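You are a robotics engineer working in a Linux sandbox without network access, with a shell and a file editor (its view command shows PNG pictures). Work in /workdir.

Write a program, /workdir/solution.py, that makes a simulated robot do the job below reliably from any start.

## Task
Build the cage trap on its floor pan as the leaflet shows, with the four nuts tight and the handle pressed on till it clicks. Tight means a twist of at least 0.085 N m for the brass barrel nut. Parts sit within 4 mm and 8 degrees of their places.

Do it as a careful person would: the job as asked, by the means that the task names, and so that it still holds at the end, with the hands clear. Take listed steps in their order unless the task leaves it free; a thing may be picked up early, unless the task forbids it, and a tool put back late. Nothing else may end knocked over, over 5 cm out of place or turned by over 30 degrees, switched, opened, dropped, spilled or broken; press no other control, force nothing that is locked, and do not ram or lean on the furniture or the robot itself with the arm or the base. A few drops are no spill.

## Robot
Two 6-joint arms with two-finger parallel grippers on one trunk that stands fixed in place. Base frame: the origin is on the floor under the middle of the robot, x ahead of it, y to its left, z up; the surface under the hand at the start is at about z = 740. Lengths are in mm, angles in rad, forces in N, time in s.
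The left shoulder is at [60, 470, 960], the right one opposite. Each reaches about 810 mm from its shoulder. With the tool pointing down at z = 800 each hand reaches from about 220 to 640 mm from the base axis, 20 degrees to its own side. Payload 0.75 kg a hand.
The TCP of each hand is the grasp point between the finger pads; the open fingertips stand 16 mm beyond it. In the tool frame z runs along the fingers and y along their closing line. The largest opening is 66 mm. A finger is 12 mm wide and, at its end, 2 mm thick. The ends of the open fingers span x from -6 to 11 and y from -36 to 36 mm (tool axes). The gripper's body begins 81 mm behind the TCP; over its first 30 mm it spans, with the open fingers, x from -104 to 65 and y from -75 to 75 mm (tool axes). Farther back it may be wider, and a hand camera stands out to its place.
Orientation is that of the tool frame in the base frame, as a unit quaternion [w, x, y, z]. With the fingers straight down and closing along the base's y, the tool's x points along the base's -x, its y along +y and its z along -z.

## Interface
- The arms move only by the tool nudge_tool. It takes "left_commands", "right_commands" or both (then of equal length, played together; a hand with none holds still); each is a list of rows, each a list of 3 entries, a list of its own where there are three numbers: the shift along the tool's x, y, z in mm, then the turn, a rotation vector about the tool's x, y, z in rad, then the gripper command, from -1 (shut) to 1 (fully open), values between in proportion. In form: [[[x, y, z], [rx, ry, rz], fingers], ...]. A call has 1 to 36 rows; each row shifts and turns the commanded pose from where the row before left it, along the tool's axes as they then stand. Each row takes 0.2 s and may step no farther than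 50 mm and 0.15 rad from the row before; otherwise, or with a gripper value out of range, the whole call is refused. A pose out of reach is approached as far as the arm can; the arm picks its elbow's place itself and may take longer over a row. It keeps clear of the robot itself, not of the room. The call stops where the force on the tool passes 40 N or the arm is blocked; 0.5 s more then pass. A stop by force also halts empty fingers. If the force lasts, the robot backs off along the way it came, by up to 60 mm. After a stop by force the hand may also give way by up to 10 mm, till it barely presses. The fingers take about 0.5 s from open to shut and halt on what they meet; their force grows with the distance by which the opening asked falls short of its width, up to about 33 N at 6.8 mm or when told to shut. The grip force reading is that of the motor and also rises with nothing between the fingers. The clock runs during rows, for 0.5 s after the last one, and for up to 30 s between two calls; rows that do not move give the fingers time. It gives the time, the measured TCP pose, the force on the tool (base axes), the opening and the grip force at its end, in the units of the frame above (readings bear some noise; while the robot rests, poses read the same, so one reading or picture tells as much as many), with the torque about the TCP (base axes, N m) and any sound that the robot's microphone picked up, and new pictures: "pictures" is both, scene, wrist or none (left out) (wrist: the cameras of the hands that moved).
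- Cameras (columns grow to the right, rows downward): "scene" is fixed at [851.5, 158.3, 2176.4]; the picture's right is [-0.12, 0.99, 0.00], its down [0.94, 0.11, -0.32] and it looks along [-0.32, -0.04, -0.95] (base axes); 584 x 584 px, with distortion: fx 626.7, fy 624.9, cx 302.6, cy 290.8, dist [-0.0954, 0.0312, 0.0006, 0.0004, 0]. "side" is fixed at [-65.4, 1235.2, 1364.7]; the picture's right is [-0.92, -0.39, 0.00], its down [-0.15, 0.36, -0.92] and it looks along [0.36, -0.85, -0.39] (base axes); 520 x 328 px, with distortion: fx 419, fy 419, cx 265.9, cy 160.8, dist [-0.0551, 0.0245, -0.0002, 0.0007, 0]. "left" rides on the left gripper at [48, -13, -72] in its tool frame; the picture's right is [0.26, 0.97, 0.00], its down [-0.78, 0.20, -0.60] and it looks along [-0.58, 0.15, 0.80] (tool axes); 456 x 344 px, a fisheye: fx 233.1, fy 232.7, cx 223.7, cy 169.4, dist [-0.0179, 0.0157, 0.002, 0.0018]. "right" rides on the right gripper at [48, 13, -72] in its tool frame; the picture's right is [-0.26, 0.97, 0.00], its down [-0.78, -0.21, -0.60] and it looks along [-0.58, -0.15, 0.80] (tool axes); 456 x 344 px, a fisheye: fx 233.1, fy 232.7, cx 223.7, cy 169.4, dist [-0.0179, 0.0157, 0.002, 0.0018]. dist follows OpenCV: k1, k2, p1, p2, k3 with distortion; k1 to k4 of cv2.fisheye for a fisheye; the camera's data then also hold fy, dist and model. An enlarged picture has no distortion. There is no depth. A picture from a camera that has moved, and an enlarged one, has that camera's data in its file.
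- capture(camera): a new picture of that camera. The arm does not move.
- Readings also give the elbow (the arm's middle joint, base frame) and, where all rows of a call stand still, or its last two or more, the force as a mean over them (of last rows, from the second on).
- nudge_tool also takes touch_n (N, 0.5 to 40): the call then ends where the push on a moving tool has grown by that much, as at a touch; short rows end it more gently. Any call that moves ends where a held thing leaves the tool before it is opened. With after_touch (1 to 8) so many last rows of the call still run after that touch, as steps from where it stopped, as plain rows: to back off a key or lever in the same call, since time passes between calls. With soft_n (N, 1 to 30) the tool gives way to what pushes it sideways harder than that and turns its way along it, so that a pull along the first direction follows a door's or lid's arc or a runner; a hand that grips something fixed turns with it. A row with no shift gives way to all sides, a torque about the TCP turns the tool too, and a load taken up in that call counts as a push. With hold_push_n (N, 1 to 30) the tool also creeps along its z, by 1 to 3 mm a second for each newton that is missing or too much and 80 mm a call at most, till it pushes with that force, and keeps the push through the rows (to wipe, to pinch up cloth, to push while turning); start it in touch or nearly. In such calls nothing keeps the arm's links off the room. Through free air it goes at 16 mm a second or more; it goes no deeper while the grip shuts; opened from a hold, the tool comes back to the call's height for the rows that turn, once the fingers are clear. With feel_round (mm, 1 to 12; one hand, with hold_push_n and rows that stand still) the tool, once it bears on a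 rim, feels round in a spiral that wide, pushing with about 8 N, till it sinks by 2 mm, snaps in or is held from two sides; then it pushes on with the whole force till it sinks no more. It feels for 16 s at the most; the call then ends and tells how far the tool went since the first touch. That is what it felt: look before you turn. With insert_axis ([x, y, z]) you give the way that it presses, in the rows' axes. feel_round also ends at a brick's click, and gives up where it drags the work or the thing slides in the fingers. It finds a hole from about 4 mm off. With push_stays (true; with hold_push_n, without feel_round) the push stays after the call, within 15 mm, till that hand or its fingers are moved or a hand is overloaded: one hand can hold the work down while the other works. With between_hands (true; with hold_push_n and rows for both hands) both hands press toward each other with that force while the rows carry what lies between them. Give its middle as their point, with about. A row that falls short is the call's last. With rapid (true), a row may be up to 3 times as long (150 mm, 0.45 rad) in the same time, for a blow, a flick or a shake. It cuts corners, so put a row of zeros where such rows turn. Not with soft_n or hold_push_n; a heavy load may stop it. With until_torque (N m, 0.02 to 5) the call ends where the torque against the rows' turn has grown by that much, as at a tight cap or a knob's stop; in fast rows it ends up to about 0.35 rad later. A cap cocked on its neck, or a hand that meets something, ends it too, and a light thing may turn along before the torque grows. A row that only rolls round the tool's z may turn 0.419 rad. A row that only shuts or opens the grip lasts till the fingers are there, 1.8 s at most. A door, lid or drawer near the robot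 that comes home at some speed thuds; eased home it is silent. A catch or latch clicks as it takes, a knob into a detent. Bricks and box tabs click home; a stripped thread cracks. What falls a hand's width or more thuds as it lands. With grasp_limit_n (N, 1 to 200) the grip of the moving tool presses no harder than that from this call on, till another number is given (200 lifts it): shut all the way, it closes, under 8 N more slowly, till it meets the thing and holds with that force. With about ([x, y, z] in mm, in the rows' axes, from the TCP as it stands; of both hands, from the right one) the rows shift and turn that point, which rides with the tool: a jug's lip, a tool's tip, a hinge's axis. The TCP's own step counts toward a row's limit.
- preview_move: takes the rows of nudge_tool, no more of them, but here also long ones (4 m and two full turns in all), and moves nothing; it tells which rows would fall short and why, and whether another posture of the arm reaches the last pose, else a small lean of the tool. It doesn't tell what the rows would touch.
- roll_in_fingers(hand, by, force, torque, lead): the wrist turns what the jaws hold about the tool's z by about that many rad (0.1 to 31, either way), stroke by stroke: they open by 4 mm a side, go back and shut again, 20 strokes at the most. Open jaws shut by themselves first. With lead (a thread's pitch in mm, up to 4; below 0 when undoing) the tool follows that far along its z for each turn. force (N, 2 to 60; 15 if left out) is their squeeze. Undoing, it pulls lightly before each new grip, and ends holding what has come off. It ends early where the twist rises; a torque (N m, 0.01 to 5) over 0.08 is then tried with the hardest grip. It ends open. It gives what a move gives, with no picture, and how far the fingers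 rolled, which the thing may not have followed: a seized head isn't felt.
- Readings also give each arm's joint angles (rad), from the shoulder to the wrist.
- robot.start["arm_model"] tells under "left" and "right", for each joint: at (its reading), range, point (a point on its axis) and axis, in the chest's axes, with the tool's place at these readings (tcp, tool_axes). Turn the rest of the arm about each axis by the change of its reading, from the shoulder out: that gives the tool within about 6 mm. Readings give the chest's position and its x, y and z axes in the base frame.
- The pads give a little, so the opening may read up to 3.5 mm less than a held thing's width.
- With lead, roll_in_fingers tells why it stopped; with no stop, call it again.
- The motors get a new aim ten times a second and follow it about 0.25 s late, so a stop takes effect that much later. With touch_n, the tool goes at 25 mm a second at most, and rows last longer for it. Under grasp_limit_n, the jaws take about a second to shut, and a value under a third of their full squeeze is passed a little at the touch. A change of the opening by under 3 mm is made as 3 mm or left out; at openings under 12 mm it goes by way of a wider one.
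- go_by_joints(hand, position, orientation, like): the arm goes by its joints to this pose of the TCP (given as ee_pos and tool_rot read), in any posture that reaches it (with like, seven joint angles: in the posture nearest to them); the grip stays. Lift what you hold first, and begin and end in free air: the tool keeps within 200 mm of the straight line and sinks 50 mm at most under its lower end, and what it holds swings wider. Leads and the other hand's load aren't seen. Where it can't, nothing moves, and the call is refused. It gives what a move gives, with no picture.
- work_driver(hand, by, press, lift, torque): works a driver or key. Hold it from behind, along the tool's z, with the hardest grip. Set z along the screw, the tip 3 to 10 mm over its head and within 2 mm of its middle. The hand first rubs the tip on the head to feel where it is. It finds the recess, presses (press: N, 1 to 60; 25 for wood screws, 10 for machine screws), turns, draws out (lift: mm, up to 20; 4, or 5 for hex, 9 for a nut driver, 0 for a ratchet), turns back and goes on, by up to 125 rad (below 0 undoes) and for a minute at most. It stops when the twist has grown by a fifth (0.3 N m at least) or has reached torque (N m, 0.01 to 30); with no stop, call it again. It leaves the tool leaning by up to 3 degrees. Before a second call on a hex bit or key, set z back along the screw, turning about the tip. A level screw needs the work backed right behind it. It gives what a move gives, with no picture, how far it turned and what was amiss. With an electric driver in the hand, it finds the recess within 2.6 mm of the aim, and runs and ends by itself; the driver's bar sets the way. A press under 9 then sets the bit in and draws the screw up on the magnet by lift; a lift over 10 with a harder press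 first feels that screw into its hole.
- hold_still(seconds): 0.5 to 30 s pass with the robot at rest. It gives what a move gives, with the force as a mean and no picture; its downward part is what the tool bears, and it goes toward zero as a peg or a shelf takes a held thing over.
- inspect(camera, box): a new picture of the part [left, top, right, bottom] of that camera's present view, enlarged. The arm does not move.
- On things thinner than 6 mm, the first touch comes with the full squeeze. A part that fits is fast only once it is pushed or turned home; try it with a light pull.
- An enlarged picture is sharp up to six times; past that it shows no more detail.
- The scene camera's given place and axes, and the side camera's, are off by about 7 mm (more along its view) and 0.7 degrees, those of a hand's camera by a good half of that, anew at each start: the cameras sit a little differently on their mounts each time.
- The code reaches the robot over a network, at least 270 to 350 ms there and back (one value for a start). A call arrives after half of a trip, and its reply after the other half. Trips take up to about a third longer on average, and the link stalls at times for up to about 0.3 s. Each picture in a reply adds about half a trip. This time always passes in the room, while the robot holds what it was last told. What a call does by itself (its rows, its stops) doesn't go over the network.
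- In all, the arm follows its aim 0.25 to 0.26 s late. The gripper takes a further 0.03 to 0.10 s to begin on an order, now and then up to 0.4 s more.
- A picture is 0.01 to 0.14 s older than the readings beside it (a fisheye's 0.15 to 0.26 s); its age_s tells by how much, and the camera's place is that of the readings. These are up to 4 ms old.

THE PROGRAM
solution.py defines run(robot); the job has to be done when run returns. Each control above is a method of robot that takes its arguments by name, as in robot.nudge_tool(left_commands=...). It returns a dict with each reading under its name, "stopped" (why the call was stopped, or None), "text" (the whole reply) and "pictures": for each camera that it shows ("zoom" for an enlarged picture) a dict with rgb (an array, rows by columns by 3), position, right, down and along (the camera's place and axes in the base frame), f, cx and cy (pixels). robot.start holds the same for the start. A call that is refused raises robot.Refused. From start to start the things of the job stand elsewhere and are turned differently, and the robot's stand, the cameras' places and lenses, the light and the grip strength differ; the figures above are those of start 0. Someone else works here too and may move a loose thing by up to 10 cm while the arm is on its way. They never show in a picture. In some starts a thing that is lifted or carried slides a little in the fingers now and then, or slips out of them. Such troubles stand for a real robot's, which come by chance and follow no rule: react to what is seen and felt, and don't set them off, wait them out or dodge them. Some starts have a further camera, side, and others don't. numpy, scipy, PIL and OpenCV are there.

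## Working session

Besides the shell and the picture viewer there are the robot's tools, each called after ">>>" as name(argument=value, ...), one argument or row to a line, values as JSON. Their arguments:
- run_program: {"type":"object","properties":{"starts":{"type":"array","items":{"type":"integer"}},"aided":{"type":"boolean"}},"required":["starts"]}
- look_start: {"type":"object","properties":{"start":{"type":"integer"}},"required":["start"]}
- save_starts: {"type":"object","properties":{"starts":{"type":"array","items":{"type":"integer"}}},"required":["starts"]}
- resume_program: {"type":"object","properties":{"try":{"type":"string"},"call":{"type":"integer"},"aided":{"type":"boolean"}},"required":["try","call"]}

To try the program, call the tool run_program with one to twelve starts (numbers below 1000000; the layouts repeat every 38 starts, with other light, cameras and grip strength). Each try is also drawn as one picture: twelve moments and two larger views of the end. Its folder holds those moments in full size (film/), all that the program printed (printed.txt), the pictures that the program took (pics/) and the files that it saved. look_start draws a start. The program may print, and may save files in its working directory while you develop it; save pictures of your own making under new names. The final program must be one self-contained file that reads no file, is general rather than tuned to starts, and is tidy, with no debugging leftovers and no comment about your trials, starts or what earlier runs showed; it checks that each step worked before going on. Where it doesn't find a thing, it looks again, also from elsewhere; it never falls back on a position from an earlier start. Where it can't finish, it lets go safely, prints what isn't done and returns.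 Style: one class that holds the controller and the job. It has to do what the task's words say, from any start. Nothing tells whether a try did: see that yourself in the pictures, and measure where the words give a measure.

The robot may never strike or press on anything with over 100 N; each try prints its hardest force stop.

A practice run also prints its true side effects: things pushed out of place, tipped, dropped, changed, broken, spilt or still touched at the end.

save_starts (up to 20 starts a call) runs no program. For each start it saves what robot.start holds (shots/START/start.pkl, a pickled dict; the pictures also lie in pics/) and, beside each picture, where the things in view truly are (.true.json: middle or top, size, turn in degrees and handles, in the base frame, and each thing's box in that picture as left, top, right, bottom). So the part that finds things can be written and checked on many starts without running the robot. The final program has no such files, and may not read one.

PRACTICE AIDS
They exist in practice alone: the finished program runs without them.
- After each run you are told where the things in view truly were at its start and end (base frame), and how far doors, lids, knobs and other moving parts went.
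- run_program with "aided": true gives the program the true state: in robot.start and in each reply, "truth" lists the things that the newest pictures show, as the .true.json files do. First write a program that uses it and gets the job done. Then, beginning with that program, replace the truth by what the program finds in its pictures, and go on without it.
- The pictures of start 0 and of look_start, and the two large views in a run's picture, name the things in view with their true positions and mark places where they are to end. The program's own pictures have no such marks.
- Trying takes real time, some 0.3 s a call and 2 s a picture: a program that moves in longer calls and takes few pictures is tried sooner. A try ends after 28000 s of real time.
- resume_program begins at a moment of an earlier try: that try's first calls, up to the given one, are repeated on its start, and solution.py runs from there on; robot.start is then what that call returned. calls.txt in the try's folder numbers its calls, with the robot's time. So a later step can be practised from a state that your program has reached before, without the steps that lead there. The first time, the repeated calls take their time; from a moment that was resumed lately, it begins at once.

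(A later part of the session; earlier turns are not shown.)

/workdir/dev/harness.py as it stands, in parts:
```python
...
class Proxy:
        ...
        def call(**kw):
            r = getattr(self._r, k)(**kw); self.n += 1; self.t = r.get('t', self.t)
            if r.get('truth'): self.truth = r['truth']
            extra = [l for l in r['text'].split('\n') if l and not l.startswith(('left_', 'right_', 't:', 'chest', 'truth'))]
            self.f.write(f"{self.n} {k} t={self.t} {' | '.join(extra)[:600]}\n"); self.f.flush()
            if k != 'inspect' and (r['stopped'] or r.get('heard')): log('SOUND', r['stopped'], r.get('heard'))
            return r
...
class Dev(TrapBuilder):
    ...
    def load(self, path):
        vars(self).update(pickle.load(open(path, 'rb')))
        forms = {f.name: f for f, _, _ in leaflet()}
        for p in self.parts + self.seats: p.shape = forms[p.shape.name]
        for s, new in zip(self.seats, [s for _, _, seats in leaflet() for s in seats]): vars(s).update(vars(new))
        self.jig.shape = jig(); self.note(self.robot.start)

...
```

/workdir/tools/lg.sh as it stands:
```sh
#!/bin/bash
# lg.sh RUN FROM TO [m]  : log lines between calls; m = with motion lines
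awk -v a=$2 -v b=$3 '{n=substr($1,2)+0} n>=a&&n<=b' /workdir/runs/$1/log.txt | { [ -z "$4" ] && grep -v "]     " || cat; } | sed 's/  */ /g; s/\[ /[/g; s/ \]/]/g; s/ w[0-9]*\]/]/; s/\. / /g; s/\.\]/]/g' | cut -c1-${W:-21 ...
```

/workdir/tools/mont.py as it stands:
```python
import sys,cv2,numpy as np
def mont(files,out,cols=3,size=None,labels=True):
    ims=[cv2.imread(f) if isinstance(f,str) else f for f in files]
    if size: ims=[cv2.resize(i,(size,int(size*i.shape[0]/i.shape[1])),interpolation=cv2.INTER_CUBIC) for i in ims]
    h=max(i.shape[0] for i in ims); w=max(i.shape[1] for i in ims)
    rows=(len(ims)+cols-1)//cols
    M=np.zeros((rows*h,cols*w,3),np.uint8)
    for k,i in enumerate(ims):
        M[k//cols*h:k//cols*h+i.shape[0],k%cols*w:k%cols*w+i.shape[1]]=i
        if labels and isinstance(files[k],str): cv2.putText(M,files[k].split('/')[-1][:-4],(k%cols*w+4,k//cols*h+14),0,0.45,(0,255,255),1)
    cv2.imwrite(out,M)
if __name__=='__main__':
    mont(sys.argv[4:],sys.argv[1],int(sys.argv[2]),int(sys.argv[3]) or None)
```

>>> run_program(
  starts=[20,2,28,31,33,4,5,10],
  aided=true,
)

```text
start 20: the program ran to its end; ended at 1888 s after 959 calls; force stops 0; side effects: none; picture: runs/027_start20/film.png
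truly, at the start (base frame, mm): yellow treadle middle [375.0, 132.0, 778.0], turned -90.0 degrees; orange bait cup middle [330.0, 329.0, 771.0], turned 74.0 degrees; grooved corner post middle [438.0, -193.0, 810.0], turned -90.0 degrees; grooved corner post middle [438.0, -255.0, 810.0], turned -90.0 degrees; grooved corner post middle [438.0, -317.0, 810.0], turned -90.0 degrees; grooved corner post middle [438.0, -379.0, 810.0], turned -90.0 degrees; long green side panel middle [605.0, 310.0, 808.0], turned -90.0 degrees; long green side panel middle [540.0, 310.0, 808.0], turned -90.0 degrees; green end panel middle [415.0, 395.0, 808.0], turned 0.0 degrees; low grey bait guard middle [415.0, 325.0, 789.0], turned 0.0 degrees; red drop shutter middle [415.0, 252.0, 825.0], turned 0.0 degrees; trap roof middle [565.0, -290.0, 786.0], turned -90.0 degrees; blue trigger lever middle [349.0, -1.0, 766.0], turned 57.0 degrees; brass barrel nut middle [301.0, -404.0, 746.0], turned 86.0 degrees; brass barrel nut middle [396.0, -258.0, 766.0], turned -35.0 degrees; brass barrel nut middle [348.0, -262.0, 766.0], turned -102.0 degrees
truly, at the end (base frame, mm): yellow treadle middle [521.0, 3.0, 773.0], turned -89.0 degrees; orange bait cup middle [521.0, 94.0, 774.0], turned 50.0 degrees; grooved corner post middle [569.0, 118.0, 813.0], turned 179.0 degrees; grooved corner post middle [470.0, 117.0, 813.0], turned -90.0 degrees; grooved corner post middle [473.0, -97.0, 813.0], turned 1.0 degrees; grooved corner post middle [571.0, -96.0, 813.0], turned 90.0 degrees; long green side panel middle [469.0, 10.0, 815.0], turned -89.0 degrees; long green side panel middle [573.0, 12.0, 815.0], turned -89.0 degrees; green end panel middle [519.0, 121.0, 815.0], turned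 -179.0 degrees; low grey bait guard middle [521.0, 62.0, 792.0], turned -179.0 degrees; red drop shutter middle [522.0, -99.0, 832.0], turned 0.0 degrees; trap roof middle [520.0, 10.0, 882.0], turned -90.0 degrees; blue trigger lever middle [521.0, -64.0, 877.0], turned -88.0 degrees; brass barrel nut middle [572.0, 121.0, 877.0], turned -39.0 degrees; brass barrel nut middle [470.0, -100.0, 877.0], turned 69.0 degrees; brass barrel nut middle [574.0, -99.0, 877.0], turned -43.0 degrees
Trying again, since the right hand is held up.
Trying again, since the handle has not clicked.

start 2: the program ran to its end; ended at 2167 s after 1002 calls; force stops 0; side effects: none; picture: runs/027_start2/film.png
truly, at the start (base frame, mm): yellow treadle middle [425.0, 32.0, 778.0], turned -90.0 degrees; orange bait cup middle [444.0, -166.0, 771.0], turned 119.0 degrees; grooved corner post middle [488.0, -293.0, 810.0], turned -90.0 degrees; grooved corner post middle [488.0, -355.0, 810.0], turned -90.0 degrees; grooved corner post middle [488.0, -417.0, 810.0], turned -90.0 degrees; grooved corner post middle [488.0, -479.0, 810.0], turned -90.0 degrees; long green side panel middle [655.0, 210.0, 808.0], turned -90.0 degrees; long green side panel middle [590.0, 210.0, 808.0], turned -90.0 degrees; green end panel middle [465.0, 295.0, 808.0], turned 0.0 degrees; low grey bait guard middle [465.0, 225.0, 789.0], turned 0.0 degrees; red drop shutter middle [465.0, 152.0, 825.0], turned 0.0 degrees; trap roof middle [615.0, -390.0, 786.0], turned -90.0 degrees; blue trigger lever middle [387.0, -305.0, 766.0], turned -157.0 degrees; brass barrel nut middle [377.0, -216.0, 766.0], turned -17.0 degrees; brass barrel nut middle [444.0, -396.0, 766.0], turned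 103.0 degrees; brass barrel nut middle [408.0, -501.0, 766.0], turned 108.0 degrees
truly, at the end (base frame, mm): yellow treadle middle [569.0, -98.0, 773.0], turned -90.0 degrees; orange bait cup middle [570.0, -8.0, 774.0], turned -155.0 degrees; grooved corner post middle [618.0, 17.0, 813.0], turned 179.0 degrees; grooved corner post middle [519.0, 17.0, 813.0], turned -90.0 degrees; grooved corner post middle [521.0, -199.0, 813.0], turned 1.0 degrees; grooved corner post middle [619.0, -198.0, 813.0], turned 90.0 degrees; long green side panel middle [517.0, -92.0, 815.0], turned -90.0 degrees; long green side panel middle [621.0, -91.0, 815.0], turned -90.0 degrees; green end panel middle [569.0, 21.0, 815.0], turned 1.0 degrees; low grey bait guard middle [569.0, -39.0, 792.0], turned -179.0 degrees; red drop shutter middle [570.0, -201.0, 832.0], turned -180.0 degrees; trap roof middle [570.0, -91.0, 882.0], turned -90.0 degrees; blue trigger lever middle [569.0, -166.0, 877.0], turned -92.0 degrees; brass barrel nut middle [621.0, 20.0, 877.0], turned 14.0 degrees; brass barrel nut middle [517.0, 19.0, 877.0], turned -143.0 degrees; brass barrel nut middle [519.0, -201.0, 877.0], turned 38.0 degrees
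Trying again, since the handle has not clicked.
Trying again, since the handle has not clicked.

start 28: the program ran to its end; ended at 1780 s after 904 calls; force stops 0; side effects: none; picture: runs/027_start28/film.png
truly, at the start (base frame, mm): yellow treadle middle [375.0, 32.0, 778.0], turned -90.0 degrees; orange bait cup middle [292.0, -149.0, 756.0], turned 88.0 degrees; grooved corner post middle [438.0, -293.0, 810.0], turned -90.0 degrees; grooved corner post middle [438.0, -355.0, 810.0], turned -90.0 degrees; grooved corner post middle [438.0, -417.0, 810.0], turned -90.0 degrees; grooved corner post middle [438.0, -479.0, 810.0], turned -90.0 degrees; long green side panel middle [605.0, 210.0, 808.0], turned -90.0 degrees; long green side panel middle [540.0, 210.0, 808.0], turned -90.0 degrees; green end panel middle [415.0, 295.0, 808.0], turned 0.0 degrees; low grey bait guard middle [415.0, 225.0, 789.0], turned 0.0 degrees; red drop shutter middle [415.0, 152.0, 825.0], turned 0.0 degrees; trap roof middle [565.0, -390.0, 786.0], turned -90.0 degrees; blue trigger lever middle [647.0, -82.0, 766.0], turned -4.0 degrees; brass barrel nut middle [332.0, -339.0, 766.0], turned -68.0 degrees; brass barrel nut middle [350.0, -517.0, 766.0], turned -135.0 degrees; brass barrel nut middle [393.0, -470.0, 766.0], turned -93.0 degrees
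truly, at the end (base frame, mm): yellow treadle middle [520.0, -98.0, 773.0], turned -90.0 degrees; orange bait cup middle [521.0, -9.0, 774.0], turned 1.0 degrees; grooved corner post middle [570.0, 16.0, 813.0], turned -178.0 degrees; grooved corner post middle [569.0, -198.0, 813.0], turned 88.0 degrees; grooved corner post middle [472.0, 16.0, 813.0], turned -90.0 degrees; grooved corner post middle [471.0, -198.0, 813.0], turned 0.0 degrees; long green side panel middle [469.0, -91.0, 815.0], turned -90.0 degrees; long green side panel middle [574.0, -91.0, 815.0], turned -90.0 degrees; green end panel middle [521.0, 19.0, 815.0], turned 180.0 degrees; low grey bait guard middle [521.0, -39.0, 792.0], turned 0.0 degrees; red drop shutter middle [521.0, -200.0, 832.0], turned -180.0 degrees; trap roof middle [520.0, -91.0, 882.0], turned -91.0 degrees; blue trigger lever middle [519.0, -166.0, 877.0], turned -90.0 degrees; brass barrel nut middle [469.0, 19.0, 877.0], turned -175.0 degrees; brass barrel nut middle [468.0, -201.0, 877.0], turned 130.0 degrees; brass barrel nut middle [573.0, 19.0, 877.0], turned 169.0 degrees

start 31: the program ran to its end; ended at 1764 s after 915 calls; force stops 0; side effects: none; picture: runs/027_start31/film.png
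truly, at the start (base frame, mm): yellow treadle middle [375.0, 132.0, 778.0], turned -90.0 degrees; orange bait cup middle [398.0, 54.0, 771.0], turned 50.0 degrees; grooved corner post middle [438.0, -193.0, 810.0], turned -90.0 degrees; grooved corner post middle [438.0, -255.0, 810.0], turned -90.0 degrees; grooved corner post middle [438.0, -317.0, 810.0], turned -90.0 degrees; grooved corner post middle [438.0, -379.0, 810.0], turned -90.0 degrees; long green side panel middle [605.0, 310.0, 808.0], turned -90.0 degrees; long green side panel middle [540.0, 310.0, 808.0], turned -90.0 degrees; green end panel middle [415.0, 395.0, 808.0], turned 0.0 degrees; low grey bait guard middle [415.0, 325.0, 789.0], turned 0.0 degrees; red drop shutter middle [415.0, 252.0, 825.0], turned 0.0 degrees; trap roof middle [565.0, -290.0, 786.0], turned -90.0 degrees; blue trigger lever middle [299.0, -123.0, 745.0], turned 96.0 degrees; brass barrel nut middle [396.0, -127.0, 766.0], turned 119.0 degrees; brass barrel nut middle [472.0, -338.0, 766.0], turned -72.0 degrees; brass barrel nut middle [392.0, -285.0, 766.0], turned 34.0 degrees
truly, at the end (base frame, mm): yellow treadle middle [520.0, 3.0, 773.0], turned -90.0 degrees; orange bait cup middle [521.0, 92.0, 774.0], turned 99.0 degrees; grooved corner post middle [569.0, 117.0, 813.0], turned 179.0 degrees; grooved corner post middle [470.0, -97.0, 813.0], turned 0.0 degrees; grooved corner post middle [471.0, 118.0, 813.0], turned -90.0 degrees; grooved corner post middle [568.0, -97.0, 813.0], turned 91.0 degrees; long green side panel middle [467.0, 11.0, 815.0], turned -90.0 degrees; long green side panel middle [571.0, 10.0, 815.0], turned -90.0 degrees; green end panel middle [520.0, 120.0, 815.0], turned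 180.0 degrees; low grey bait guard middle [520.0, 62.0, 792.0], turned -180.0 degrees; red drop shutter middle [519.0, -100.0, 832.0], turned 0.0 degrees; trap roof middle [519.0, 9.0, 882.0], turned -90.0 degrees; blue trigger lever middle [518.0, -66.0, 877.0], turned -91.0 degrees; brass barrel nut middle [467.0, -100.0, 877.0], turned 83.0 degrees; brass barrel nut middle [572.0, 120.0, 877.0], turned 173.0 degrees; brass barrel nut middle [571.0, -100.0, 877.0], turned 92.0 degrees
Trying again, since the nut is not where it was.

start 33: the program ran to its end; ended at 2289 s after 965 calls; force stops 0; side effects: none; picture: runs/027_start33/film.png
truly, at the start (base frame, mm): yellow treadle middle [375.0, 83.0, 778.0], turned -90.0 degrees; orange bait cup middle [281.0, -11.0, 756.0], turned 84.0 degrees; grooved corner post middle [438.0, -243.0, 810.0], turned -90.0 degrees; grooved corner post middle [438.0, -305.0, 810.0], turned -90.0 degrees; grooved corner post middle [438.0, -367.0, 810.0], turned -90.0 degrees; grooved corner post middle [438.0, -429.0, 810.0], turned -90.0 degrees; long green side panel middle [605.0, 260.0, 808.0], turned -90.0 degrees; long green side panel middle [540.0, 260.0, 808.0], turned -90.0 degrees; green end panel middle [415.0, 345.0, 808.0], turned 0.0 degrees; low grey bait guard middle [415.0, 275.0, 789.0], turned 0.0 degrees; red drop shutter middle [415.0, 202.0, 825.0], turned 0.0 degrees; trap roof middle [565.0, -340.0, 786.0], turned -90.0 degrees; blue trigger lever middle [375.0, -88.0, 766.0], turned -90.0 degrees; brass barrel nut middle [326.0, -180.0, 766.0], turned 131.0 degrees; brass barrel nut middle [406.0, -367.0, 766.0], turned 36.0 degrees; brass barrel nut middle [471.0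, -348.0, 766.0], turned 173.0 degrees
truly, at the end (base frame, mm): yellow treadle middle [519.0, -47.0, 773.0], turned -90.0 degrees; orange bait cup middle [519.0, 41.0, 774.0], turned 16.0 degrees; grooved corner post middle [569.0, 67.0, 813.0], turned -180.0 degrees; grooved corner post middle [570.0, -148.0, 813.0], turned 89.0 degrees; grooved corner post middle [470.0, 67.0, 813.0], turned -89.0 degrees; grooved corner post middle [471.0, -147.0, 813.0], turned -1.0 degrees; long green side panel middle [468.0, -40.0, 815.0], turned -90.0 degrees; long green side panel middle [573.0, -40.0, 815.0], turned -90.0 degrees; green end panel middle [520.0, 71.0, 815.0], turned -180.0 degrees; low grey bait guard middle [520.0, 11.0, 792.0], turned -180.0 degrees; red drop shutter middle [409.0, -51.0, 765.0], turned -154.0 degrees; trap roof middle [519.0, -39.0, 882.0], turned -90.0 degrees; blue trigger lever middle [519.0, -115.0, 877.0], turned -90.0 degrees; brass barrel nut middle [572.0, 70.0, 877.0], turned 96.0 degrees; brass barrel nut middle [468.0, -150.0, 877.0], turned -175.0 degrees; brass barrel nut middle [468.0, 70.0, 877.0], turned 98.0 degrees
Trying again, since the roof has missed its way in.
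Trying again, since the right arm was stopped: stopped in row 4 (right hand): the held thing left the tool; the commanded pose is now the measured one.
Trying again, since there is no way to bring the shutter to its place.
Trying again, since there is no way to bring the shutter to its place.
Trying again, since there is no way to bring the shutter to its place.
Trying again, since there is no way to bring the shutter to its place.
Trying again, since there is no way to bring the shutter to its place.
Trying again, since there is no way to bring the shutter to its place.
Trying again, since there is no way to bring the shutter to its place.
Trying again, since there is no way to bring the shutter to its place.
Trying again, since there is no way to bring the shutter to its place.
Trying again, since there is no way to bring the shutter to its place.
Trying again, since there is no way to bring the shutter to its place.
Trying again, since there is no way to bring the shutter to its place.
Trying again, since there is no way to bring the shutter to its place.
Trying again, since there is no way to bring the shutter to its place.
Trying again, since there is no way to bring the shutter to its place.
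   ~~~~~~~~~~~~^^^^^^
  File "solution.py", line 2131, in advance
    if time.time() - T0 > 5400 or sum(s.failures for s in self.seats) > 16: raise ValueError('dev limit')
                                                                            ^^^^^^^^^^^^^^^^^^^^^^^^^^^^^
ValueError: dev limit

start 4: the program ran to its end; ended at 1915 s after 930 calls; force stops 1, the hardest at 40 N; side effects: none; picture: runs/027_start4/film.png
truly, at the start (base frame, mm): yellow treadle middle [325.0, 233.0, 778.0], turned -90.0 degrees; orange bait cup middle [291.0, 151.0, 771.0], turned 16.0 degrees; grooved corner post middle [388.0, -93.0, 810.0], turned -90.0 degrees; grooved corner post middle [388.0, -155.0, 810.0], turned -90.0 degrees; grooved corner post middle [388.0, -217.0, 810.0], turned -90.0 degrees; grooved corner post middle [388.0, -279.0, 810.0], turned -90.0 degrees; long green side panel middle [555.0, 410.0, 808.0], turned -90.0 degrees; long green side panel middle [490.0, 410.0, 808.0], turned -90.0 degrees; green end panel middle [365.0, 495.0, 808.0], turned 0.0 degrees; low grey bait guard middle [365.0, 425.0, 789.0], turned 0.0 degrees; red drop shutter middle [365.0, 352.0, 825.0], turned 0.0 degrees; trap roof middle [515.0, -190.0, 786.0], turned -90.0 degrees; blue trigger lever middle [251.0, -33.0, 745.0], turned 88.0 degrees; brass barrel nut middle [263.0, 44.0, 748.0], turned -144.0 degrees; brass barrel nut middle [320.0, -176.0, 766.0], turned 159.0 degrees; brass barrel nut middle [400.0, -317.0, 766.0], turned 7.0 degrees
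truly, at the end (base frame, mm): yellow treadle middle [470.0, 103.0, 773.0], turned -90.0 degrees; orange bait cup middle [469.0, 192.0, 774.0], turned 0.0 degrees; grooved corner post middle [519.0, 217.0, 813.0], turned 179.0 degrees; grooved corner post middle [420.0, 217.0, 813.0], turned -90.0 degrees; grooved corner post middle [421.0, 3.0, 813.0], turned 1.0 degrees; grooved corner post middle [518.0, 3.0, 813.0], turned 91.0 degrees; long green side panel middle [418.0, 110.0, 815.0], turned -90.0 degrees; long green side panel middle [522.0, 109.0, 815.0], turned 90.0 degrees; green end panel middle [470.0, 220.0, 815.0], turned 0.0 degrees; low grey bait guard middle [470.0, 162.0, 792.0], turned 180.0 degrees; red drop shutter middle [469.0, 0.0, 832.0], turned -180.0 degrees; trap roof middle [470.0, 110.0, 882.0], turned -91.0 degrees; blue trigger lever middle [469.0, 35.0, 877.0], turned -91.0 degrees; brass barrel nut middle [418.0, 220.0, 877.0], turned -97.0 degrees; brass barrel nut middle [522.0, 220.0, 877.0], turned -159.0 degrees; brass barrel nut middle [522.0, 0.0, 877.0], turned 79.0 degrees
Trying again, since the left arm was stopped: stopped in row 14 (left hand): the arm was blocked; the commanded pose is now the measured one.
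Trying again, since the left arm was stopped: stopped in row 5 (left hand): the arm was blocked; the commanded pose is now the measured one.
Trying again, since the left arm was stopped: stopped in row 6 (left hand): the force on the tool passed its limit at 40 N (the readings are from after the stop); the commanded pose is now the measured one.
Trying again, since the roof is not to be seen in the left hand.
Trying again, since the lever has missed its way in.
Trying again, since the lever has missed its way in.
Trying again, since the shutter has shifted.

start 5: the program ran to its end; ended at 2019 s after 937 calls; force stops 0; side effects: none; picture: runs/027_start5/film.png
truly, at the start (base frame, mm): yellow treadle middle [425.0, 82.0, 778.0], turned -90.0 degrees; orange bait cup middle [671.0, -75.0, 771.0], turned -178.0 degrees; grooved corner post middle [488.0, -243.0, 810.0], turned -90.0 degrees; grooved corner post middle [488.0, -305.0, 810.0], turned -90.0 degrees; grooved corner post middle [488.0, -367.0, 810.0], turned -90.0 degrees; grooved corner post middle [488.0, -429.0, 810.0], turned -90.0 degrees; long green side panel middle [655.0, 260.0, 808.0], turned -90.0 degrees; long green side panel middle [590.0, 260.0, 808.0], turned -90.0 degrees; green end panel middle [465.0, 345.0, 808.0], turned 0.0 degrees; low grey bait guard middle [465.0, 275.0, 789.0], turned 0.0 degrees; red drop shutter middle [465.0, 202.0, 825.0], turned 0.0 degrees; trap roof middle [615.0, -340.0, 786.0], turned -90.0 degrees; blue trigger lever middle [401.0, -76.0, 766.0], turned -109.0 degrees; brass barrel nut middle [381.0, -235.0, 766.0], turned 89.0 degrees; brass barrel nut middle [396.0, -468.0, 766.0], turned 44.0 degrees; brass barrel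 nut middle [410.0, -323.0, 766.0], turned -118.0 degrees
truly, at the end (base frame, mm): yellow treadle middle [571.0, -47.0, 773.0], turned -91.0 degrees; orange bait cup middle [572.0, 43.0, 774.0], turned -141.0 degrees; grooved corner post middle [621.0, 68.0, 813.0], turned 179.0 degrees; grooved corner post middle [522.0, -146.0, 813.0], turned -1.0 degrees; grooved corner post middle [522.0, 68.0, 813.0], turned -89.0 degrees; grooved corner post middle [620.0, -147.0, 813.0], turned 88.0 degrees; long green side panel middle [519.0, -39.0, 815.0], turned -90.0 degrees; long green side panel middle [623.0, -41.0, 815.0], turned -90.0 degrees; green end panel middle [572.0, 71.0, 815.0], turned 180.0 degrees; low grey bait guard middle [571.0, 12.0, 792.0], turned 0.0 degrees; red drop shutter middle [571.0, -149.0, 832.0], turned -180.0 degrees; trap roof middle [571.0, -40.0, 882.0], turned -91.0 degrees; blue trigger lever middle [571.0, -114.0, 877.0], turned -90.0 degrees; brass barrel nut middle [623.0, 70.0, 877.0], turned 143.0 degrees; brass barrel nut middle [623.0, -150.0, 877.0], turned -52.0 degrees; brass barrel nut middle [519.0, -149.0, 877.0], turned -29.0 degrees
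Trying again, since the right arm was stopped: stopped in row 35 (right hand): the held thing left the tool; the commanded pose is now the measured one.

start 10: the program ran to its end; ended at 1941 s after 962 calls; force stops 0; side effects: none; picture: runs/027_start10/film.png
truly, at the start (base frame, mm): yellow treadle middle [375.0, 82.0, 778.0], turned -90.0 degrees; orange bait cup middle [398.0, -22.0, 771.0], turned 59.0 degrees; grooved corner post middle [438.0, -243.0, 810.0], turned -90.0 degrees; grooved corner post middle [438.0, -305.0, 810.0], turned -90.0 degrees; grooved corner post middle [438.0, -367.0, 810.0], turned -90.0 degrees; grooved corner post middle [438.0, -429.0, 810.0], turned -90.0 degrees; long green side panel middle [605.0, 260.0, 808.0], turned -90.0 degrees; long green side panel middle [540.0, 260.0, 808.0], turned -90.0 degrees; green end panel middle [415.0, 345.0, 808.0], turned 0.0 degrees; low grey bait guard middle [415.0, 275.0, 789.0], turned 0.0 degrees; red drop shutter middle [415.0, 202.0, 825.0], turned 0.0 degrees; trap roof middle [565.0, -340.0, 786.0], turned -90.0 degrees; blue trigger lever middle [293.0, -91.0, 745.0], turned -87.0 degrees; brass barrel nut middle [371.0, -177.0, 766.0], turned 126.0 degrees; brass barrel nut middle [405.0, -367.0, 766.0], turned -72.0 degrees; brass barrel nut middle [473.0, -463.0, 766.0], turned 80.0 degrees
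truly, at the end (base frame, mm): yellow treadle middle [521.0, -48.0, 773.0], turned -90.0 degrees; orange bait cup middle [521.0, 43.0, 774.0], turned 120.0 degrees; grooved corner post middle [570.0, 68.0, 813.0], turned -179.0 degrees; grooved corner post middle [472.0, 67.0, 813.0], turned -88.0 degrees; grooved corner post middle [472.0, -147.0, 813.0], turned -1.0 degrees; grooved corner post middle [570.0, -147.0, 813.0], turned 87.0 degrees; long green side panel middle [470.0, -40.0, 815.0], turned -90.0 degrees; long green side panel middle [574.0, -39.0, 815.0], turned -90.0 degrees; green end panel middle [521.0, 71.0, 815.0], turned -180.0 degrees; low grey bait guard middle [521.0, 12.0, 792.0], turned 180.0 degrees; red drop shutter middle [521.0, -150.0, 832.0], turned 180.0 degrees; trap roof middle [521.0, -39.0, 882.0], turned -90.0 degrees; blue trigger lever middle [522.0, -114.0, 877.0], turned -89.0 degrees; brass barrel nut middle [573.0, 70.0, 877.0], turned 78.0 degrees; brass barrel nut middle [469.0, 70.0, 877.0], turned 8.0 degrees; brass barrel nut middle [573.0, -150.0, 877.0], turned 152.0 degrees
Trying again, since the left hand is held up.
Trying again, since the lever has missed its way in.
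```

```bash
cd /workdir; for r in runs/027_start*; do echo $r $(tail -1 $r/log.txt | cut -c1-30); grep "RECOVER R\|SOUND" $r/log.txt | cut -c1-130 | head -12; done
```

```text
runs/027_start10 [962 t1941 w3381] END
[212 t418 w600] RECOVER RuntimeError: the left hand is held up
[826 t1717 w3045] SOUND None snap
[861 t1771 w3130] RECOVER RuntimeError: the lever has missed its way in
runs/027_start2 [1002 t2167 w4048] END
[848 t1930 w3646] RECOVER RuntimeError: the handle has not clicked
[879 t1972 w3739] RECOVER RuntimeError: the handle has not clicked
[909 t2016 w3811] SOUND None snap
runs/027_start20 [959 t1888 w3239] END
[584 t1090 w1914] RECOVER RuntimeError: the right hand is held up
[830 t1677 w2919] RECOVER RuntimeError: the handle has not clicked
[850 t1702 w2974] SOUND None snap
runs/027_start28 [904 t1780 w3337] END
[803 t1632 w3134] SOUND None snap
runs/027_start31 [915 t1764 w3085] END
[425 t698 w1217] RECOVER RuntimeError: the nut is not where it was
[787 t1567 w2747] SOUND None snap
runs/027_start33 [965 t2288 w3920] END
[440 t788 w1313] RECOVER RuntimeError: the roof has missed its way in
[844 t1689 w2973] SOUND None snap
[898 t1780 w3117] SOUND stopped in row 4 (right hand): the held thing left the tool; the commanded pose is now the measured one th
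[899 t1781 w3119] RECOVER RuntimeError: the right arm was stopped: stopped in row 4 (right hand): the held thing left the tool; th
[921 t1806 w3189] RECOVER RuntimeError: there is no way to bring the shutter to its place
[924 t1840 w3236] RECOVER RuntimeError: there is no way to bring the shutter to its place
[927 t1873 w3284] RECOVER RuntimeError: there is no way to bring the shutter to its place
[930 t1904 w3343] RECOVER RuntimeError: there is no way to bring the shutter to its place
[933 t1937 w3397] RECOVER RuntimeError: there is no way to bring the shutter to its place
[936 t1970 w3449] RECOVER RuntimeError: there is no way to bring the shutter to its place
[939 t2002 w3502] RECOVER RuntimeError: there is no way to bring the shutter to its place
[942 t2034 w3549] RECOVER RuntimeError: there is no way to bring the shutter to its place
runs/027_start4 [930 t1914 w3245] END
[398 t709 w1239] SOUND stopped in row 14 (left hand): the arm was blocked; the commanded pose is now the measured one None
[399 t710 w1240] RECOVER RuntimeError: the left arm was stopped: stopped in row 14 (left hand): the arm was blocked; the commanded
[403 t718 w1253] SOUND stopped in row 5 (left hand): the arm was blocked; the commanded pose is now the measured one None
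[404 t719 w1254] RECOVER RuntimeError: the left arm was stopped: stopped in row 5 (left hand): the arm was blocked; the commanded 
[408 t725 w1263] SOUND stopped in row 6 (left hand): the force on the tool passed its limit at 40 N (the readings are from after t
[409 t726 w1264] RECOVER RuntimeError: the left arm was stopped: stopped in row 6 (left hand): the force on the tool passed its li
[420 t747 w1305] RECOVER RuntimeError: the roof is not to be seen in the left hand
[783 t1685 w2885] SOUND None snap
[834 t1777 w3034] RECOVER RuntimeError: the lever has missed its way in
[847 t1792 w3068] RECOVER RuntimeError: the lever has missed its way in
[872 t1824 w3141] RECOVER RuntimeError: the shutter has shifted
runs/027_start5 [937 t2018 w3585] END
[604 t1298 w2339] SOUND stopped in row 35 (right hand): the held thing left the tool; the commanded pose is now the measured one N
[605 t1299 w2342] RECOVER RuntimeError: the right arm was stopped: stopped in row 35 (right hand): the held thing left the tool; t
[840 t1861 w3379] SOUND None snap
```

View /workdir/runs/027_start33/film.png

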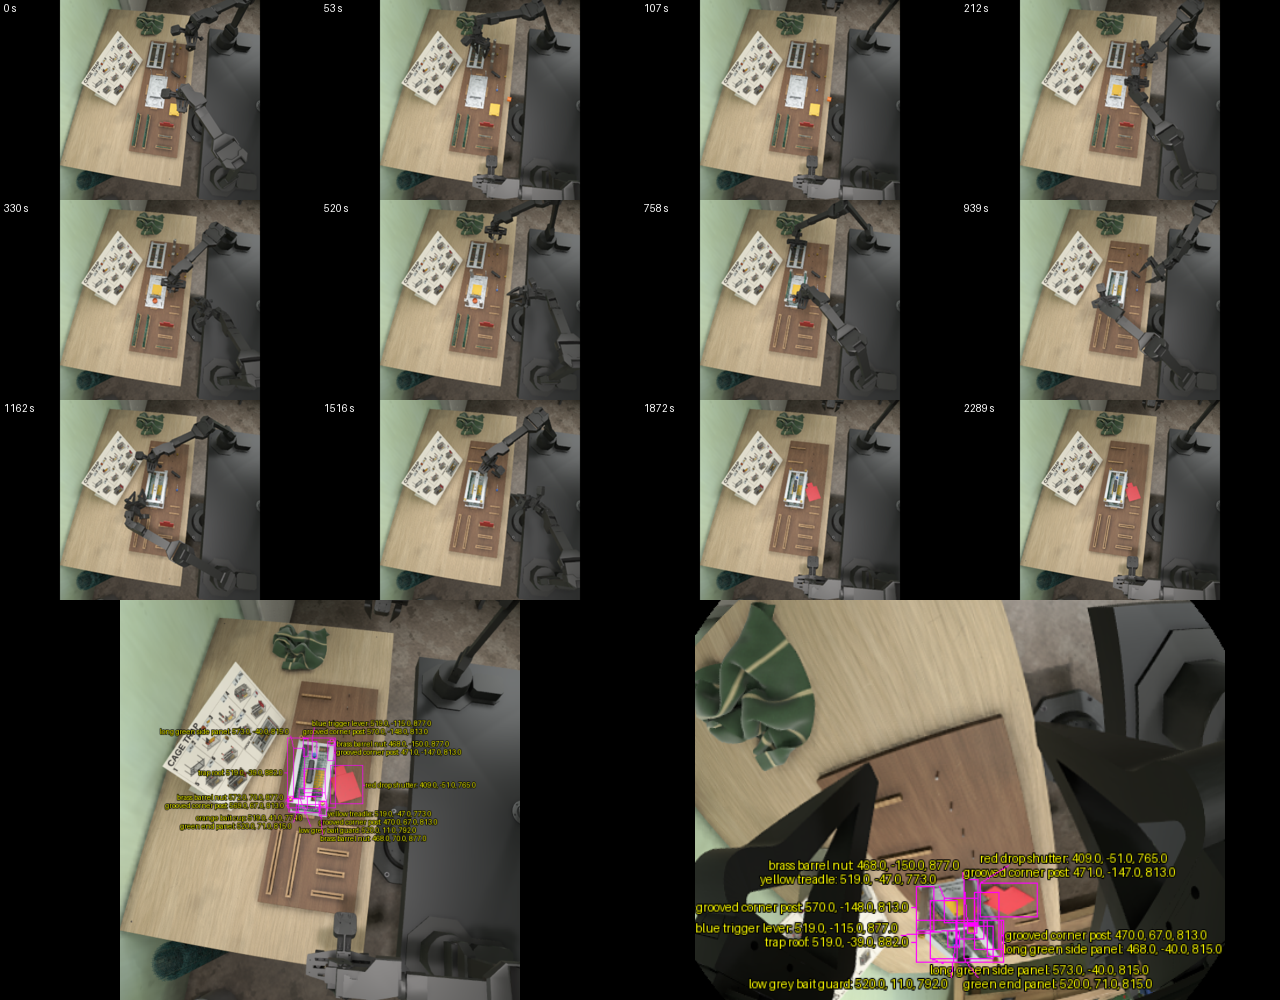

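```bash
cd /workdir; W=200 tools/lg.sh 027_start33 875 922
```

```text
[878 t1741] observe confirm lever True match 0.46 0.51 0.47 0.42 378 step [-0.9 -0.6 0.1 10.2 -8.2 6.3] at [-0.9 -75.7 119] true [-1 -75 119]
[879 t1741] saved lever
[879 t1741] ===== shutter [0 -110 7]
[880 t1741] PLAN shutter left pinch [-28 0 80] z [0.71 -0 -0.71] -> air [-159.52 68.37 166.88] [-0.46 -0.54 -0.71] q [-0.64 0.58 1.08 -0.78 1.52 -1.48] drop 0 cost 3.58 room 0 cpu 0.41
[883 t1749] observe <genexpr> shutter True match 0.75 0.76 0.76 0.76 558 step [0.5 -4.7 0.3 79.7 2.2 -1.7] at [-104.5 240.3 67.8] true [-105 240 67]
[886 t1756] shut left (3, 200) 2.2 33.2 F [-2.6 1.8 2.2] [0.12 0.16 0.08]
[891 t1767] observe gauge shutter True match 0.64 0.65 0.65 0.65 627 step [0.6 -0.3 0.5 -6.5 10.9 5.8] at [-157.7 68.8 234] true [-158 69 233]
[894 t1774] shut right (3, 200) 2.2 32.9 F [1.2 2.4 4.9] [-0.09 0.05 -0.01]
[897 t1777] PLAN shutter right pinch [-0.86 0 124.05] z [0.24 0.28 -0.93] -> [0 -110 7] [0.39 -0 -0.92] q [0.68 0.58 1.3 -0.27 0.98 0.89] drop 0 cost 0.34 room -1 cpu 0.01
[898 t1780] SOUND stopped in row 4 (right hand): the held thing left the tool; the commanded pose is now the measured one thud
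[899 t1781] RECOVER RuntimeError: the right arm was stopped: stopped in row 4 (right hand): the held thing left the tool; the commanded pose is now the measured one
[906 t1785] observe confirm shutter False match 0.36 0.46 0.48 0.48 348 step [0 0 0 0 0 0] at [-104.5 240.3 67.8] true [-111 -11 7]
[911 t1797] register left True match 0.78 1627 step [0.12 0.27 0.24 -0.59 -0.64 0.14] moved [-0.11 -0.17 -0.15 0.22 0.22 -0.07]
[914 t1797] register right True match 0.69 1247 step [-0.22 -0.19 -0.02 0.43 0.45 0.78] moved [0.16 0.13 0.1 -0.35 -0.21 -0.22]
[917 t1797] register scene True match 0.79 2063 step [-0.12 -0.73 0.4 0.52 -0.19 -0.01] moved [0.03 0.57 -0.32 -0.45 0.05 -0]
[921 t1806] part bait cup (array([-0.42, 81.44, 3.05]), array([0., -0., 1]))
[921 t1806] part nut (array([51.27, 109.66, 111.63]), array([0.01, 0 , 1]))
[921 t1806] part nut (array([52.16, -111.37, 111.37]), array([0 , 0.01, 1]))
[921 t1806] part nut (array([-50.85, -109.21, 111.02]), array([-0 , 0.01, 1]))
[921 t1806] part nut (array([-52.08, 108.46, 111.86]), array([-0.01, 0 , 1]))
[921 t1806] part handle (array([-0.84, 20.44, 128.12]), array([-0.01, 0 , 1]))
[921 t1806] part lever (array([-1.02, -52.52, 111.38]), array([-0.01, -0.01, 1]))
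[921 t1806] RECOVER RuntimeError: there is no way to bring the shutter to its place
```

```bash
cd /workdir; W=200 tools/lg.sh 027_start4 392 426
```

```text
[394 t698] shut left (16, 200) 15.4 33.3 F [0.2 -2.4 3.2] [0.16 0.04 0.09]
[397 t702] PLAN roof left pinch [-0 31.87 13.52] z [0.52 -0.31 -0.8] -> [0 0 108] [-0 -0.61 -0.79] q [-0.45 0.51 1.59 -0.77 0.91 -1.57] drop 0 cost 0.78 room -1 cpu 0.01
[398 t709] SOUND stopped in row 14 (left hand): the arm was blocked; the commanded pose is now the measured one None
[399 t710] RECOVER RuntimeError: the left arm was stopped: stopped in row 14 (left hand): the arm was blocked; the commanded pose is now the measured one
[402 t712] PLAN roof left pinch [-0 31.87 13.52] z [0.31 -0.26 -0.91] -> [0 0 108] [-0 -0.61 -0.79] q [-0.45 0.51 1.59 -0.77 0.91 -1.57] drop 0 cost 0.88 room -1 cpu 0.01
[403 t718] SOUND stopped in row 5 (left hand): the arm was blocked; the commanded pose is now the measured one None
[404 t719] RECOVER RuntimeError: the left arm was stopped: stopped in row 5 (left hand): the arm was blocked; the commanded pose is now the measured one
[407 t721] PLAN roof left pinch [-0 31.87 13.52] z [0.3 -0.22 -0.93] -> [0 0 108] [-0 -0.61 -0.79] q [-0.45 0.51 1.59 -0.77 0.91 -1.57] drop 0 cost 1.53 room -1 cpu 0.01
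[408 t725] SOUND stopped in row 6 (left hand): the force on the tool passed its limit at 40 N (the readings are from after the stop); the commanded pose is now the measured one None
[409 t726] RECOVER RuntimeError: the left arm was stopped: stopped in row 6 (left hand): the force on the tool passed its limit at 40 N (the readings are from after the stop); the commanded pose is no
[412 t728] PLAN roof left pinch [-0 31.87 13.52] z [0.23 -0.12 -0.97] -> air [-30.66 -82.78 283.77] [0.02 -0.61 -0.79] q [-0.64 0.4 1.16 -0.53 1.21 -2.15] drop 0 cost -9.06 room -1 cpu 0.35
[420 t747] observe observe roof False match 0.20 0.21 0.22 0.23 2032 step [0 0 0 0 0 0] at [11.5 -42.1 290] true [18 -34 304]
[420 t747] observe gauge roof False match 0.20 0.21 0.22 0.23 2032 step [0 0 0 0 0 0] at [11.5 -42.1 290] true [18 -34 304]
[420 t747] RECOVER RuntimeError: the roof is not to be seen in the left hand
[423 t754] PLAN roof left pinch [-0 31.87 13.52] z [0.09 -0.58 -0.81] -> [0 0 108] [-0 -0.61 -0.79] q [-0.45 0.51 1.59 -0.77 0.91 -1.57] drop 0 cost 2.33 room -1 cpu 0.01
```

```bash
cd /workdir; W=220 tools/lg.sh 027_start4 384 426 m | grep -v "PLAN\|RECOVER"; ls runs/027_start4/pics | awk -F_ '$1>=0' | sed -n '150,200p' | tr '\n' ' '; sed -n '396,412p' runs/027_start4/replies.txt | cut -c1-300; sed -n '396,404p' runs/027_start4/calls.txt | cut -c1-300
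```

```text
[384 t679] r glide<take 4 at [44.9 -291.7 24.5] miss [-0 1.1 -0.4 -0.1 -0.5 3.2] F [-2.6 -1.4 1.3] [-0.02 0.05 0.14] o 35.4
[385 t680] shut right (16, 200) 15.6 33.5 F [-5 -2.1 0.4] [-0.06 -0.17 -0.12]
[386 t682] r glide 3 at [44.3 -291.5 35.1] miss [-1.2 -0.4 -4.5 -3 8.6 -0.2] F [3 1.1 -4.4] [-0.08 -0.06 -0.02] o 15.6 part [44.2 -300.2 22.4]
[387 t686] r traverse<travel 12 at [-175.5 -218 247.4] miss [-0.3 0.2 -3.8 -8.4 3 1.8] F [0.6 0.6 -5.2] [0.06 -0.02 -0.06] o 15.6 part [-168.1 -222.6 234.7]
[388 t691] l traverse<travel<take 19 at [-222.3 -191.1 289.4] miss [-0 -1.6 2.1 -1 -2.1 -4] F [1.2 -5.6 0.6] [0.13 0.02 0.04] o 35.9
[390 t691] observe gauge roof True match 0.74 0.74 0.74 0.75 1314 step [-0.3 0 -5.7 6 5.5 2.3] at [-168.1 -222.1 246.7] true [-168 -222 248]
[391 t694] l glide<take 4 at [-208.9 -196.9 263.8] miss [0.5 0.4 -0.2 0.6 0.6 0.8] F [-0.9 3.4 0.4] [0.07 0.02 0.03] o 35.9
[392 t696] l glide<take 4 at [-196 -203.8 246] miss [0.4 1.3 1.9 4.7 1.9 4.1] F [-0.9 3.9 0] [0.1 0.02 0.05] o 35.9
[393 t697] l settle<take 1 at [-196.1 -206 244.9] miss [0.3 -0.9 0.8 -3.1 -1.5 -3.3] F [0.7 -1.6 1.4] [0.11 0 0.09] o 35.9
[394 t698] shut left (16, 200) 15.4 33.3 F [0.2 -2.4 3.2] [0.16 0.04 0.09]
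[396 t702] r glide<back_off 5 at [-149.4 -232 291.3] miss [-0.1 1.2 0.5 3 0.1 3] F [-3.9 -2.9 -1.9] [0.06 -0.08 -0.09] o 29.7
[398 t709] SOUND stopped in row 14 (left hand): the arm was blocked; the commanded pose is now the measured one None
[403 t718] SOUND stopped in row 5 (left hand): the arm was blocked; the commanded pose is now the measured one None
[408 t725] SOUND stopped in row 6 (left hand): the force on the tool passed its limit at 40 N (the readings are from after the stop); the commanded pose is now the measured one None
[414 t744] l traverse<travel 56 at [-32.9 -50.7 291.7] miss [-1.4 0.2 -5.6 9 4 -5.2] F [4.7 -3.1 -0.8] [0.2 0.05 -0.06] o 15.6 part [-32.3 -82.5 277.9]
[415 t747] r traverse<travel<take 7 at [-36.9 -113.1 324] miss [-5.5 2.5 3 1.9 9.2 10.7] F [-6 -6 5.2] [-0.04 -0.05 -0.09] o 34.3
[420 t747] observe observe roof False match 0.20 0.21 0.22 0.23 2032 step [0 0 0 0 0 0] at [11.5 -42.1 290] true [18 -34 304]
[420 t747] observe gauge roof False match 0.20 0.21 0.22 0.23 2032 step [0 0 0 0 0 0] at [11.5 -42.1 290] true [18 -34 304]
[424 t757] l traverse<travel<put 6 at [-0.9 27.6 153.3] miss [-0.9 -4.3 2.7 -9.5 -3.8 2.6] F [2.8 -3.2 2.9] [0.21 0.06 -0.12] o 15.6 part [-0.8 -4.4 140]
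[425 t762] r traverse<watch<put 16 at [-119.4 -14.3 186] miss [-0.3 1.3 0.7 5.1 -3.2 0.3] F [0.4 -0.3 0.6] [0.02 0.01 0.05] o 65.5
170_zoom.png 171_zoom.json 171_zoom.png 176_zoom.json 176_zoom.png 177_zoom.json 177_zoom.png 178_zoom.json 178_zoom.png 179_zoom.json 179_zoom.png 182_zoom.json 182_zoom.png 183_zoom.json 183_zoom.png 193_zoom.json 193_zoom.png 194_zoom.json 194_zoom.png 198_zoom.json 198_zoom.png 199_zoom.json 199_zoom.png 202_zoom.json 202_zoom.png 203_zoom.json 203_zoom.png 217_zoom.json 217_zoom.png 218_zoom.json 218_zoom.png 219_zoom.json 219_zoom.png 220_zoom.json 220_zoom.png 222_zoom.json 222_zoom.png 223_zoom.json 223_zoom.png 231_zoom.json 231_zoom.png 232_zoom.json 232_zoom.png 236_zoom.json 236_zoom.png 237_zoom.json 237_zoom.png 240_zoom.json 240_zoom.png 241_zoom.json 241_zoom.png 396 nudge_tool t=702.1 right joints allow a turn about the tool's z of: [1.745, -4.189]
397 inspect t=702.1 1.35 times; it has an f, cx and cy of its own
398 nudge_tool t=709.2 left joints allow a turn about the tool's z of: [0.175, -5.76] | stops so far: 1 | stopped in row 14 (left hand): the arm was blocked; the commanded pose is now the measured one
399 go_by_joints t=710.3 stops so far: 1
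400 go_by_joints t=711.4 stops so far: 1
401 go_by_joints t=712.5 stops so far: 1
402 inspect t=712.5 1.35 times; it has an f, cx and cy of its own
403 nudge_tool t=717.9 left joints allow a turn about the tool's z of: [0.175, -5.76] | stops so far: 2 | stopped in row 5 (left hand): the arm was blocked; the commanded pose is now the measured one
404 go_by_joints t=719.0 stops so far: 2
405 go_by_joints t=720.0 stops so far: 2
406 go_by_joints t=721.1 stops so far: 2
407 inspect t=721.1 1.35 times; it has an f, cx and cy of its own
408 nudge_tool t=725.2 left joints allow a turn about the tool's z of: [0.175, -5.76] | stops so far: 3, the hardest at 40 N | stopped in row 6 (left hand): the force on the tool passed its limit at 40 N (the readings are from after the stop); the commanded pose is now the measured one
409 go_by_joints t=726.2 stops so far: 3, the hardest at 40 N
410 go_by_joints t=727.4 stops so far: 3, the hardest at 40 N
411 go_by_joints t=728.5 stops so far: 3, the hardest at 40 N
412 inspect t=728.5 1.35 times; it has an f, cx and cy of its own
396 702.1 s nudge_tool
397 702.5 s inspect
398 709.2 s nudge_tool
399 710.3 s go_by_joints
400 711.4 s go_by_joints
401 712.5 s go_by_joints
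402 712.9 s inspect
403 717.9 s nudge_tool
404 719.0 s go_by_joints
```

```bash
cd /workdir; python3 tools/mont.py v/a.png 2 584 runs/027_start4/pics/{397,402,407,412}_zoom.png
```

```text
[ WARN:0@0.047] global loadsave.cpp:275 findDecoder imread_('runs/027_start4/pics/402_zoom.png'): can't open/read file: check file path/integrity
[ WARN:0@0.048] global loadsave.cpp:275 findDecoder imread_('runs/027_start4/pics/407_zoom.png'): can't open/read file: check file path/integrity
[ WARN:0@0.048] global loadsave.cpp:275 findDecoder imread_('runs/027_start4/pics/412_zoom.png'): can't open/read file: check file path/integrity
Traceback (most recent call last):
  File "/workdir/tools/mont.py", line 13, in <module>
    mont(sys.argv[4:],sys.argv[1],int(sys.argv[2]),int(sys.argv[3]) or None)
    ~~~~^^^^^^^^^^^^^^^^^^^^^^^^^^^^^^^^^^^^^^^^^^^^^^^^^^^^^^^^^^^^^^^^^^^^
  File "/workdir/tools/mont.py", line 4, in mont
    if size: ims=[cv2.resize(i,(size,int(size*i.shape[0]/i.shape[1])),interpolation=cv2.INTER_CUBIC) for i in ims]
                                              ^^^^^^^
AttributeError: 'NoneType' object has no attribute 'shape'
```

View /workdir/v/a.png

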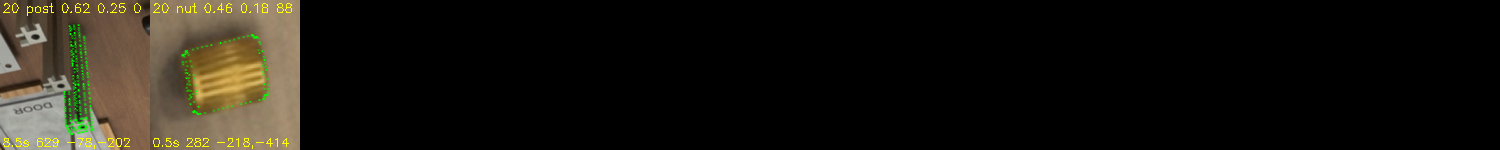

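```bash
cd /workdir; ls runs/027_start4/pics | grep png | awk -F_ '$1>=385 && $1<=420' | tr '\n' ' '; f=$(for j in runs/027_start4/pics/{39,40,41}?_zoom.json; do python3 - $j <<'E'
import json,sys
d=json.load(open(sys.argv[1]))
if d['position'][2]>1500: print(sys.argv[1].replace('.json','.png'))
E
done); echo $f; python3 tools/mont.py v/a.png 2 584 $(echo $f | cut -d' ' -f1-4)
```

```text
395_zoom.png 396_zoom.png 397_zoom.png 398_zoom.png 400_zoom.png 401_zoom.png 408_zoom.png 409_zoom.png 413_zoom.png 414_zoom.png runs/027_start4/pics/397_zoom.png runs/027_start4/pics/398_zoom.png runs/027_start4/pics/401_zoom.png
```

View /workdir/v/a.png

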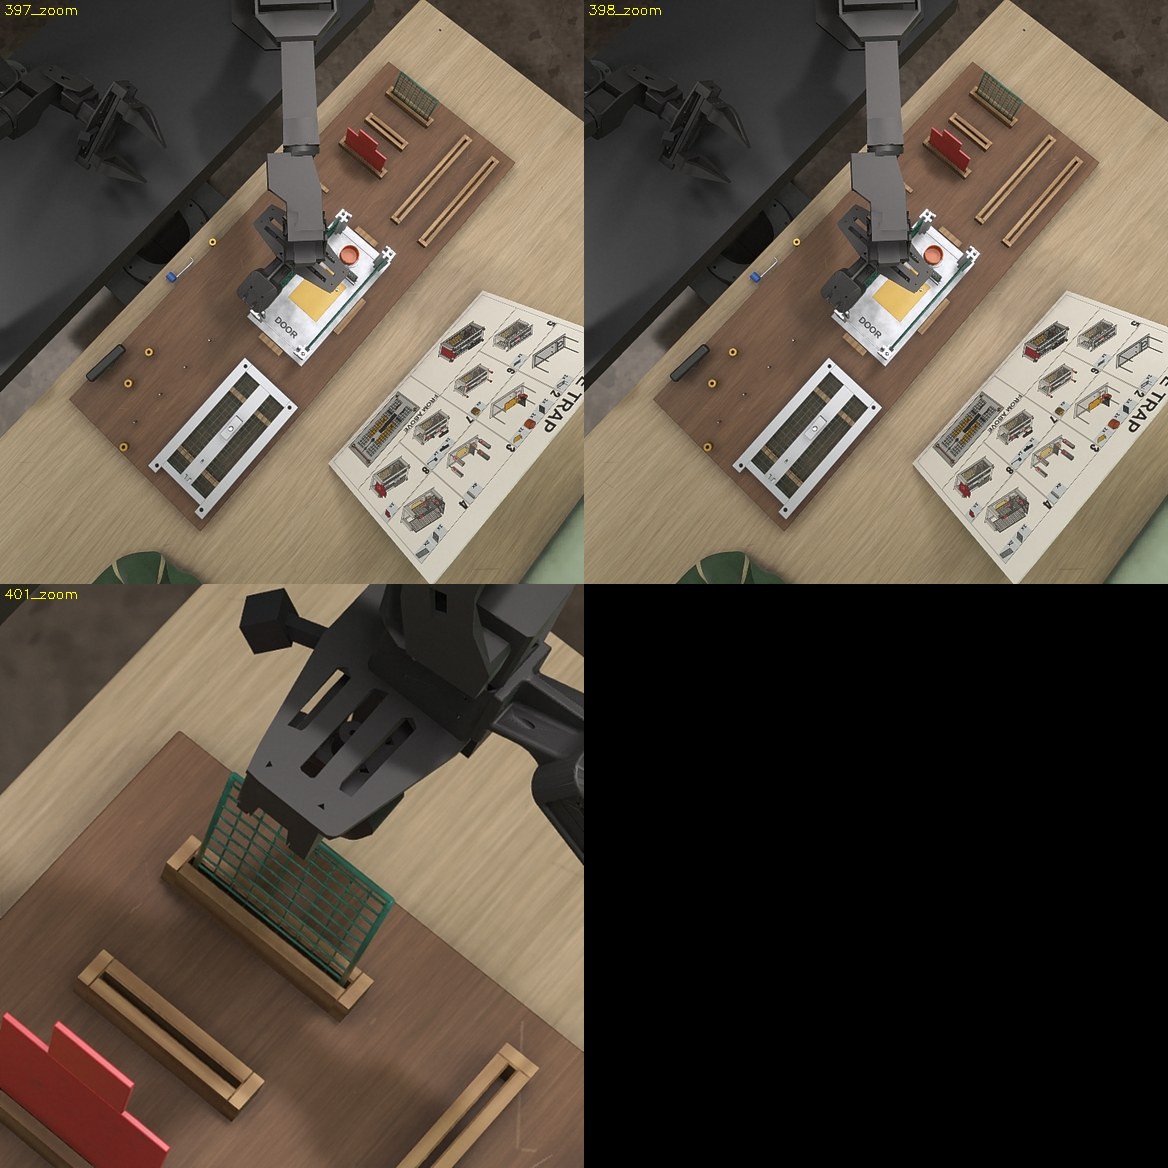

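```bash
cd /workdir; cat > tools/pic.py <<'E'
"""pic.py RUN call... -> the picture files of these inspect calls"""
import sys,glob,os
r='/workdir/runs/'+sys.argv[1]
calls=[int(l.split()[0]) for l in open(r+'/calls.txt') if 'inspect' in l]
fs=sorted(glob.glob(r+'/pics/*_zoom.png'),key=lambda f:int(os.path.basename(f).split('_')[0]))
calls=calls[len(calls)-len(fs):]
print(' '.join(fs[calls.index(int(c))] for c in sys.argv[2:]))
E
python3 tools/mont.py v/a.png 2 584 $(python3 tools/pic.py 027_start4 397 402 407 412)
```

```text
(no output)
```

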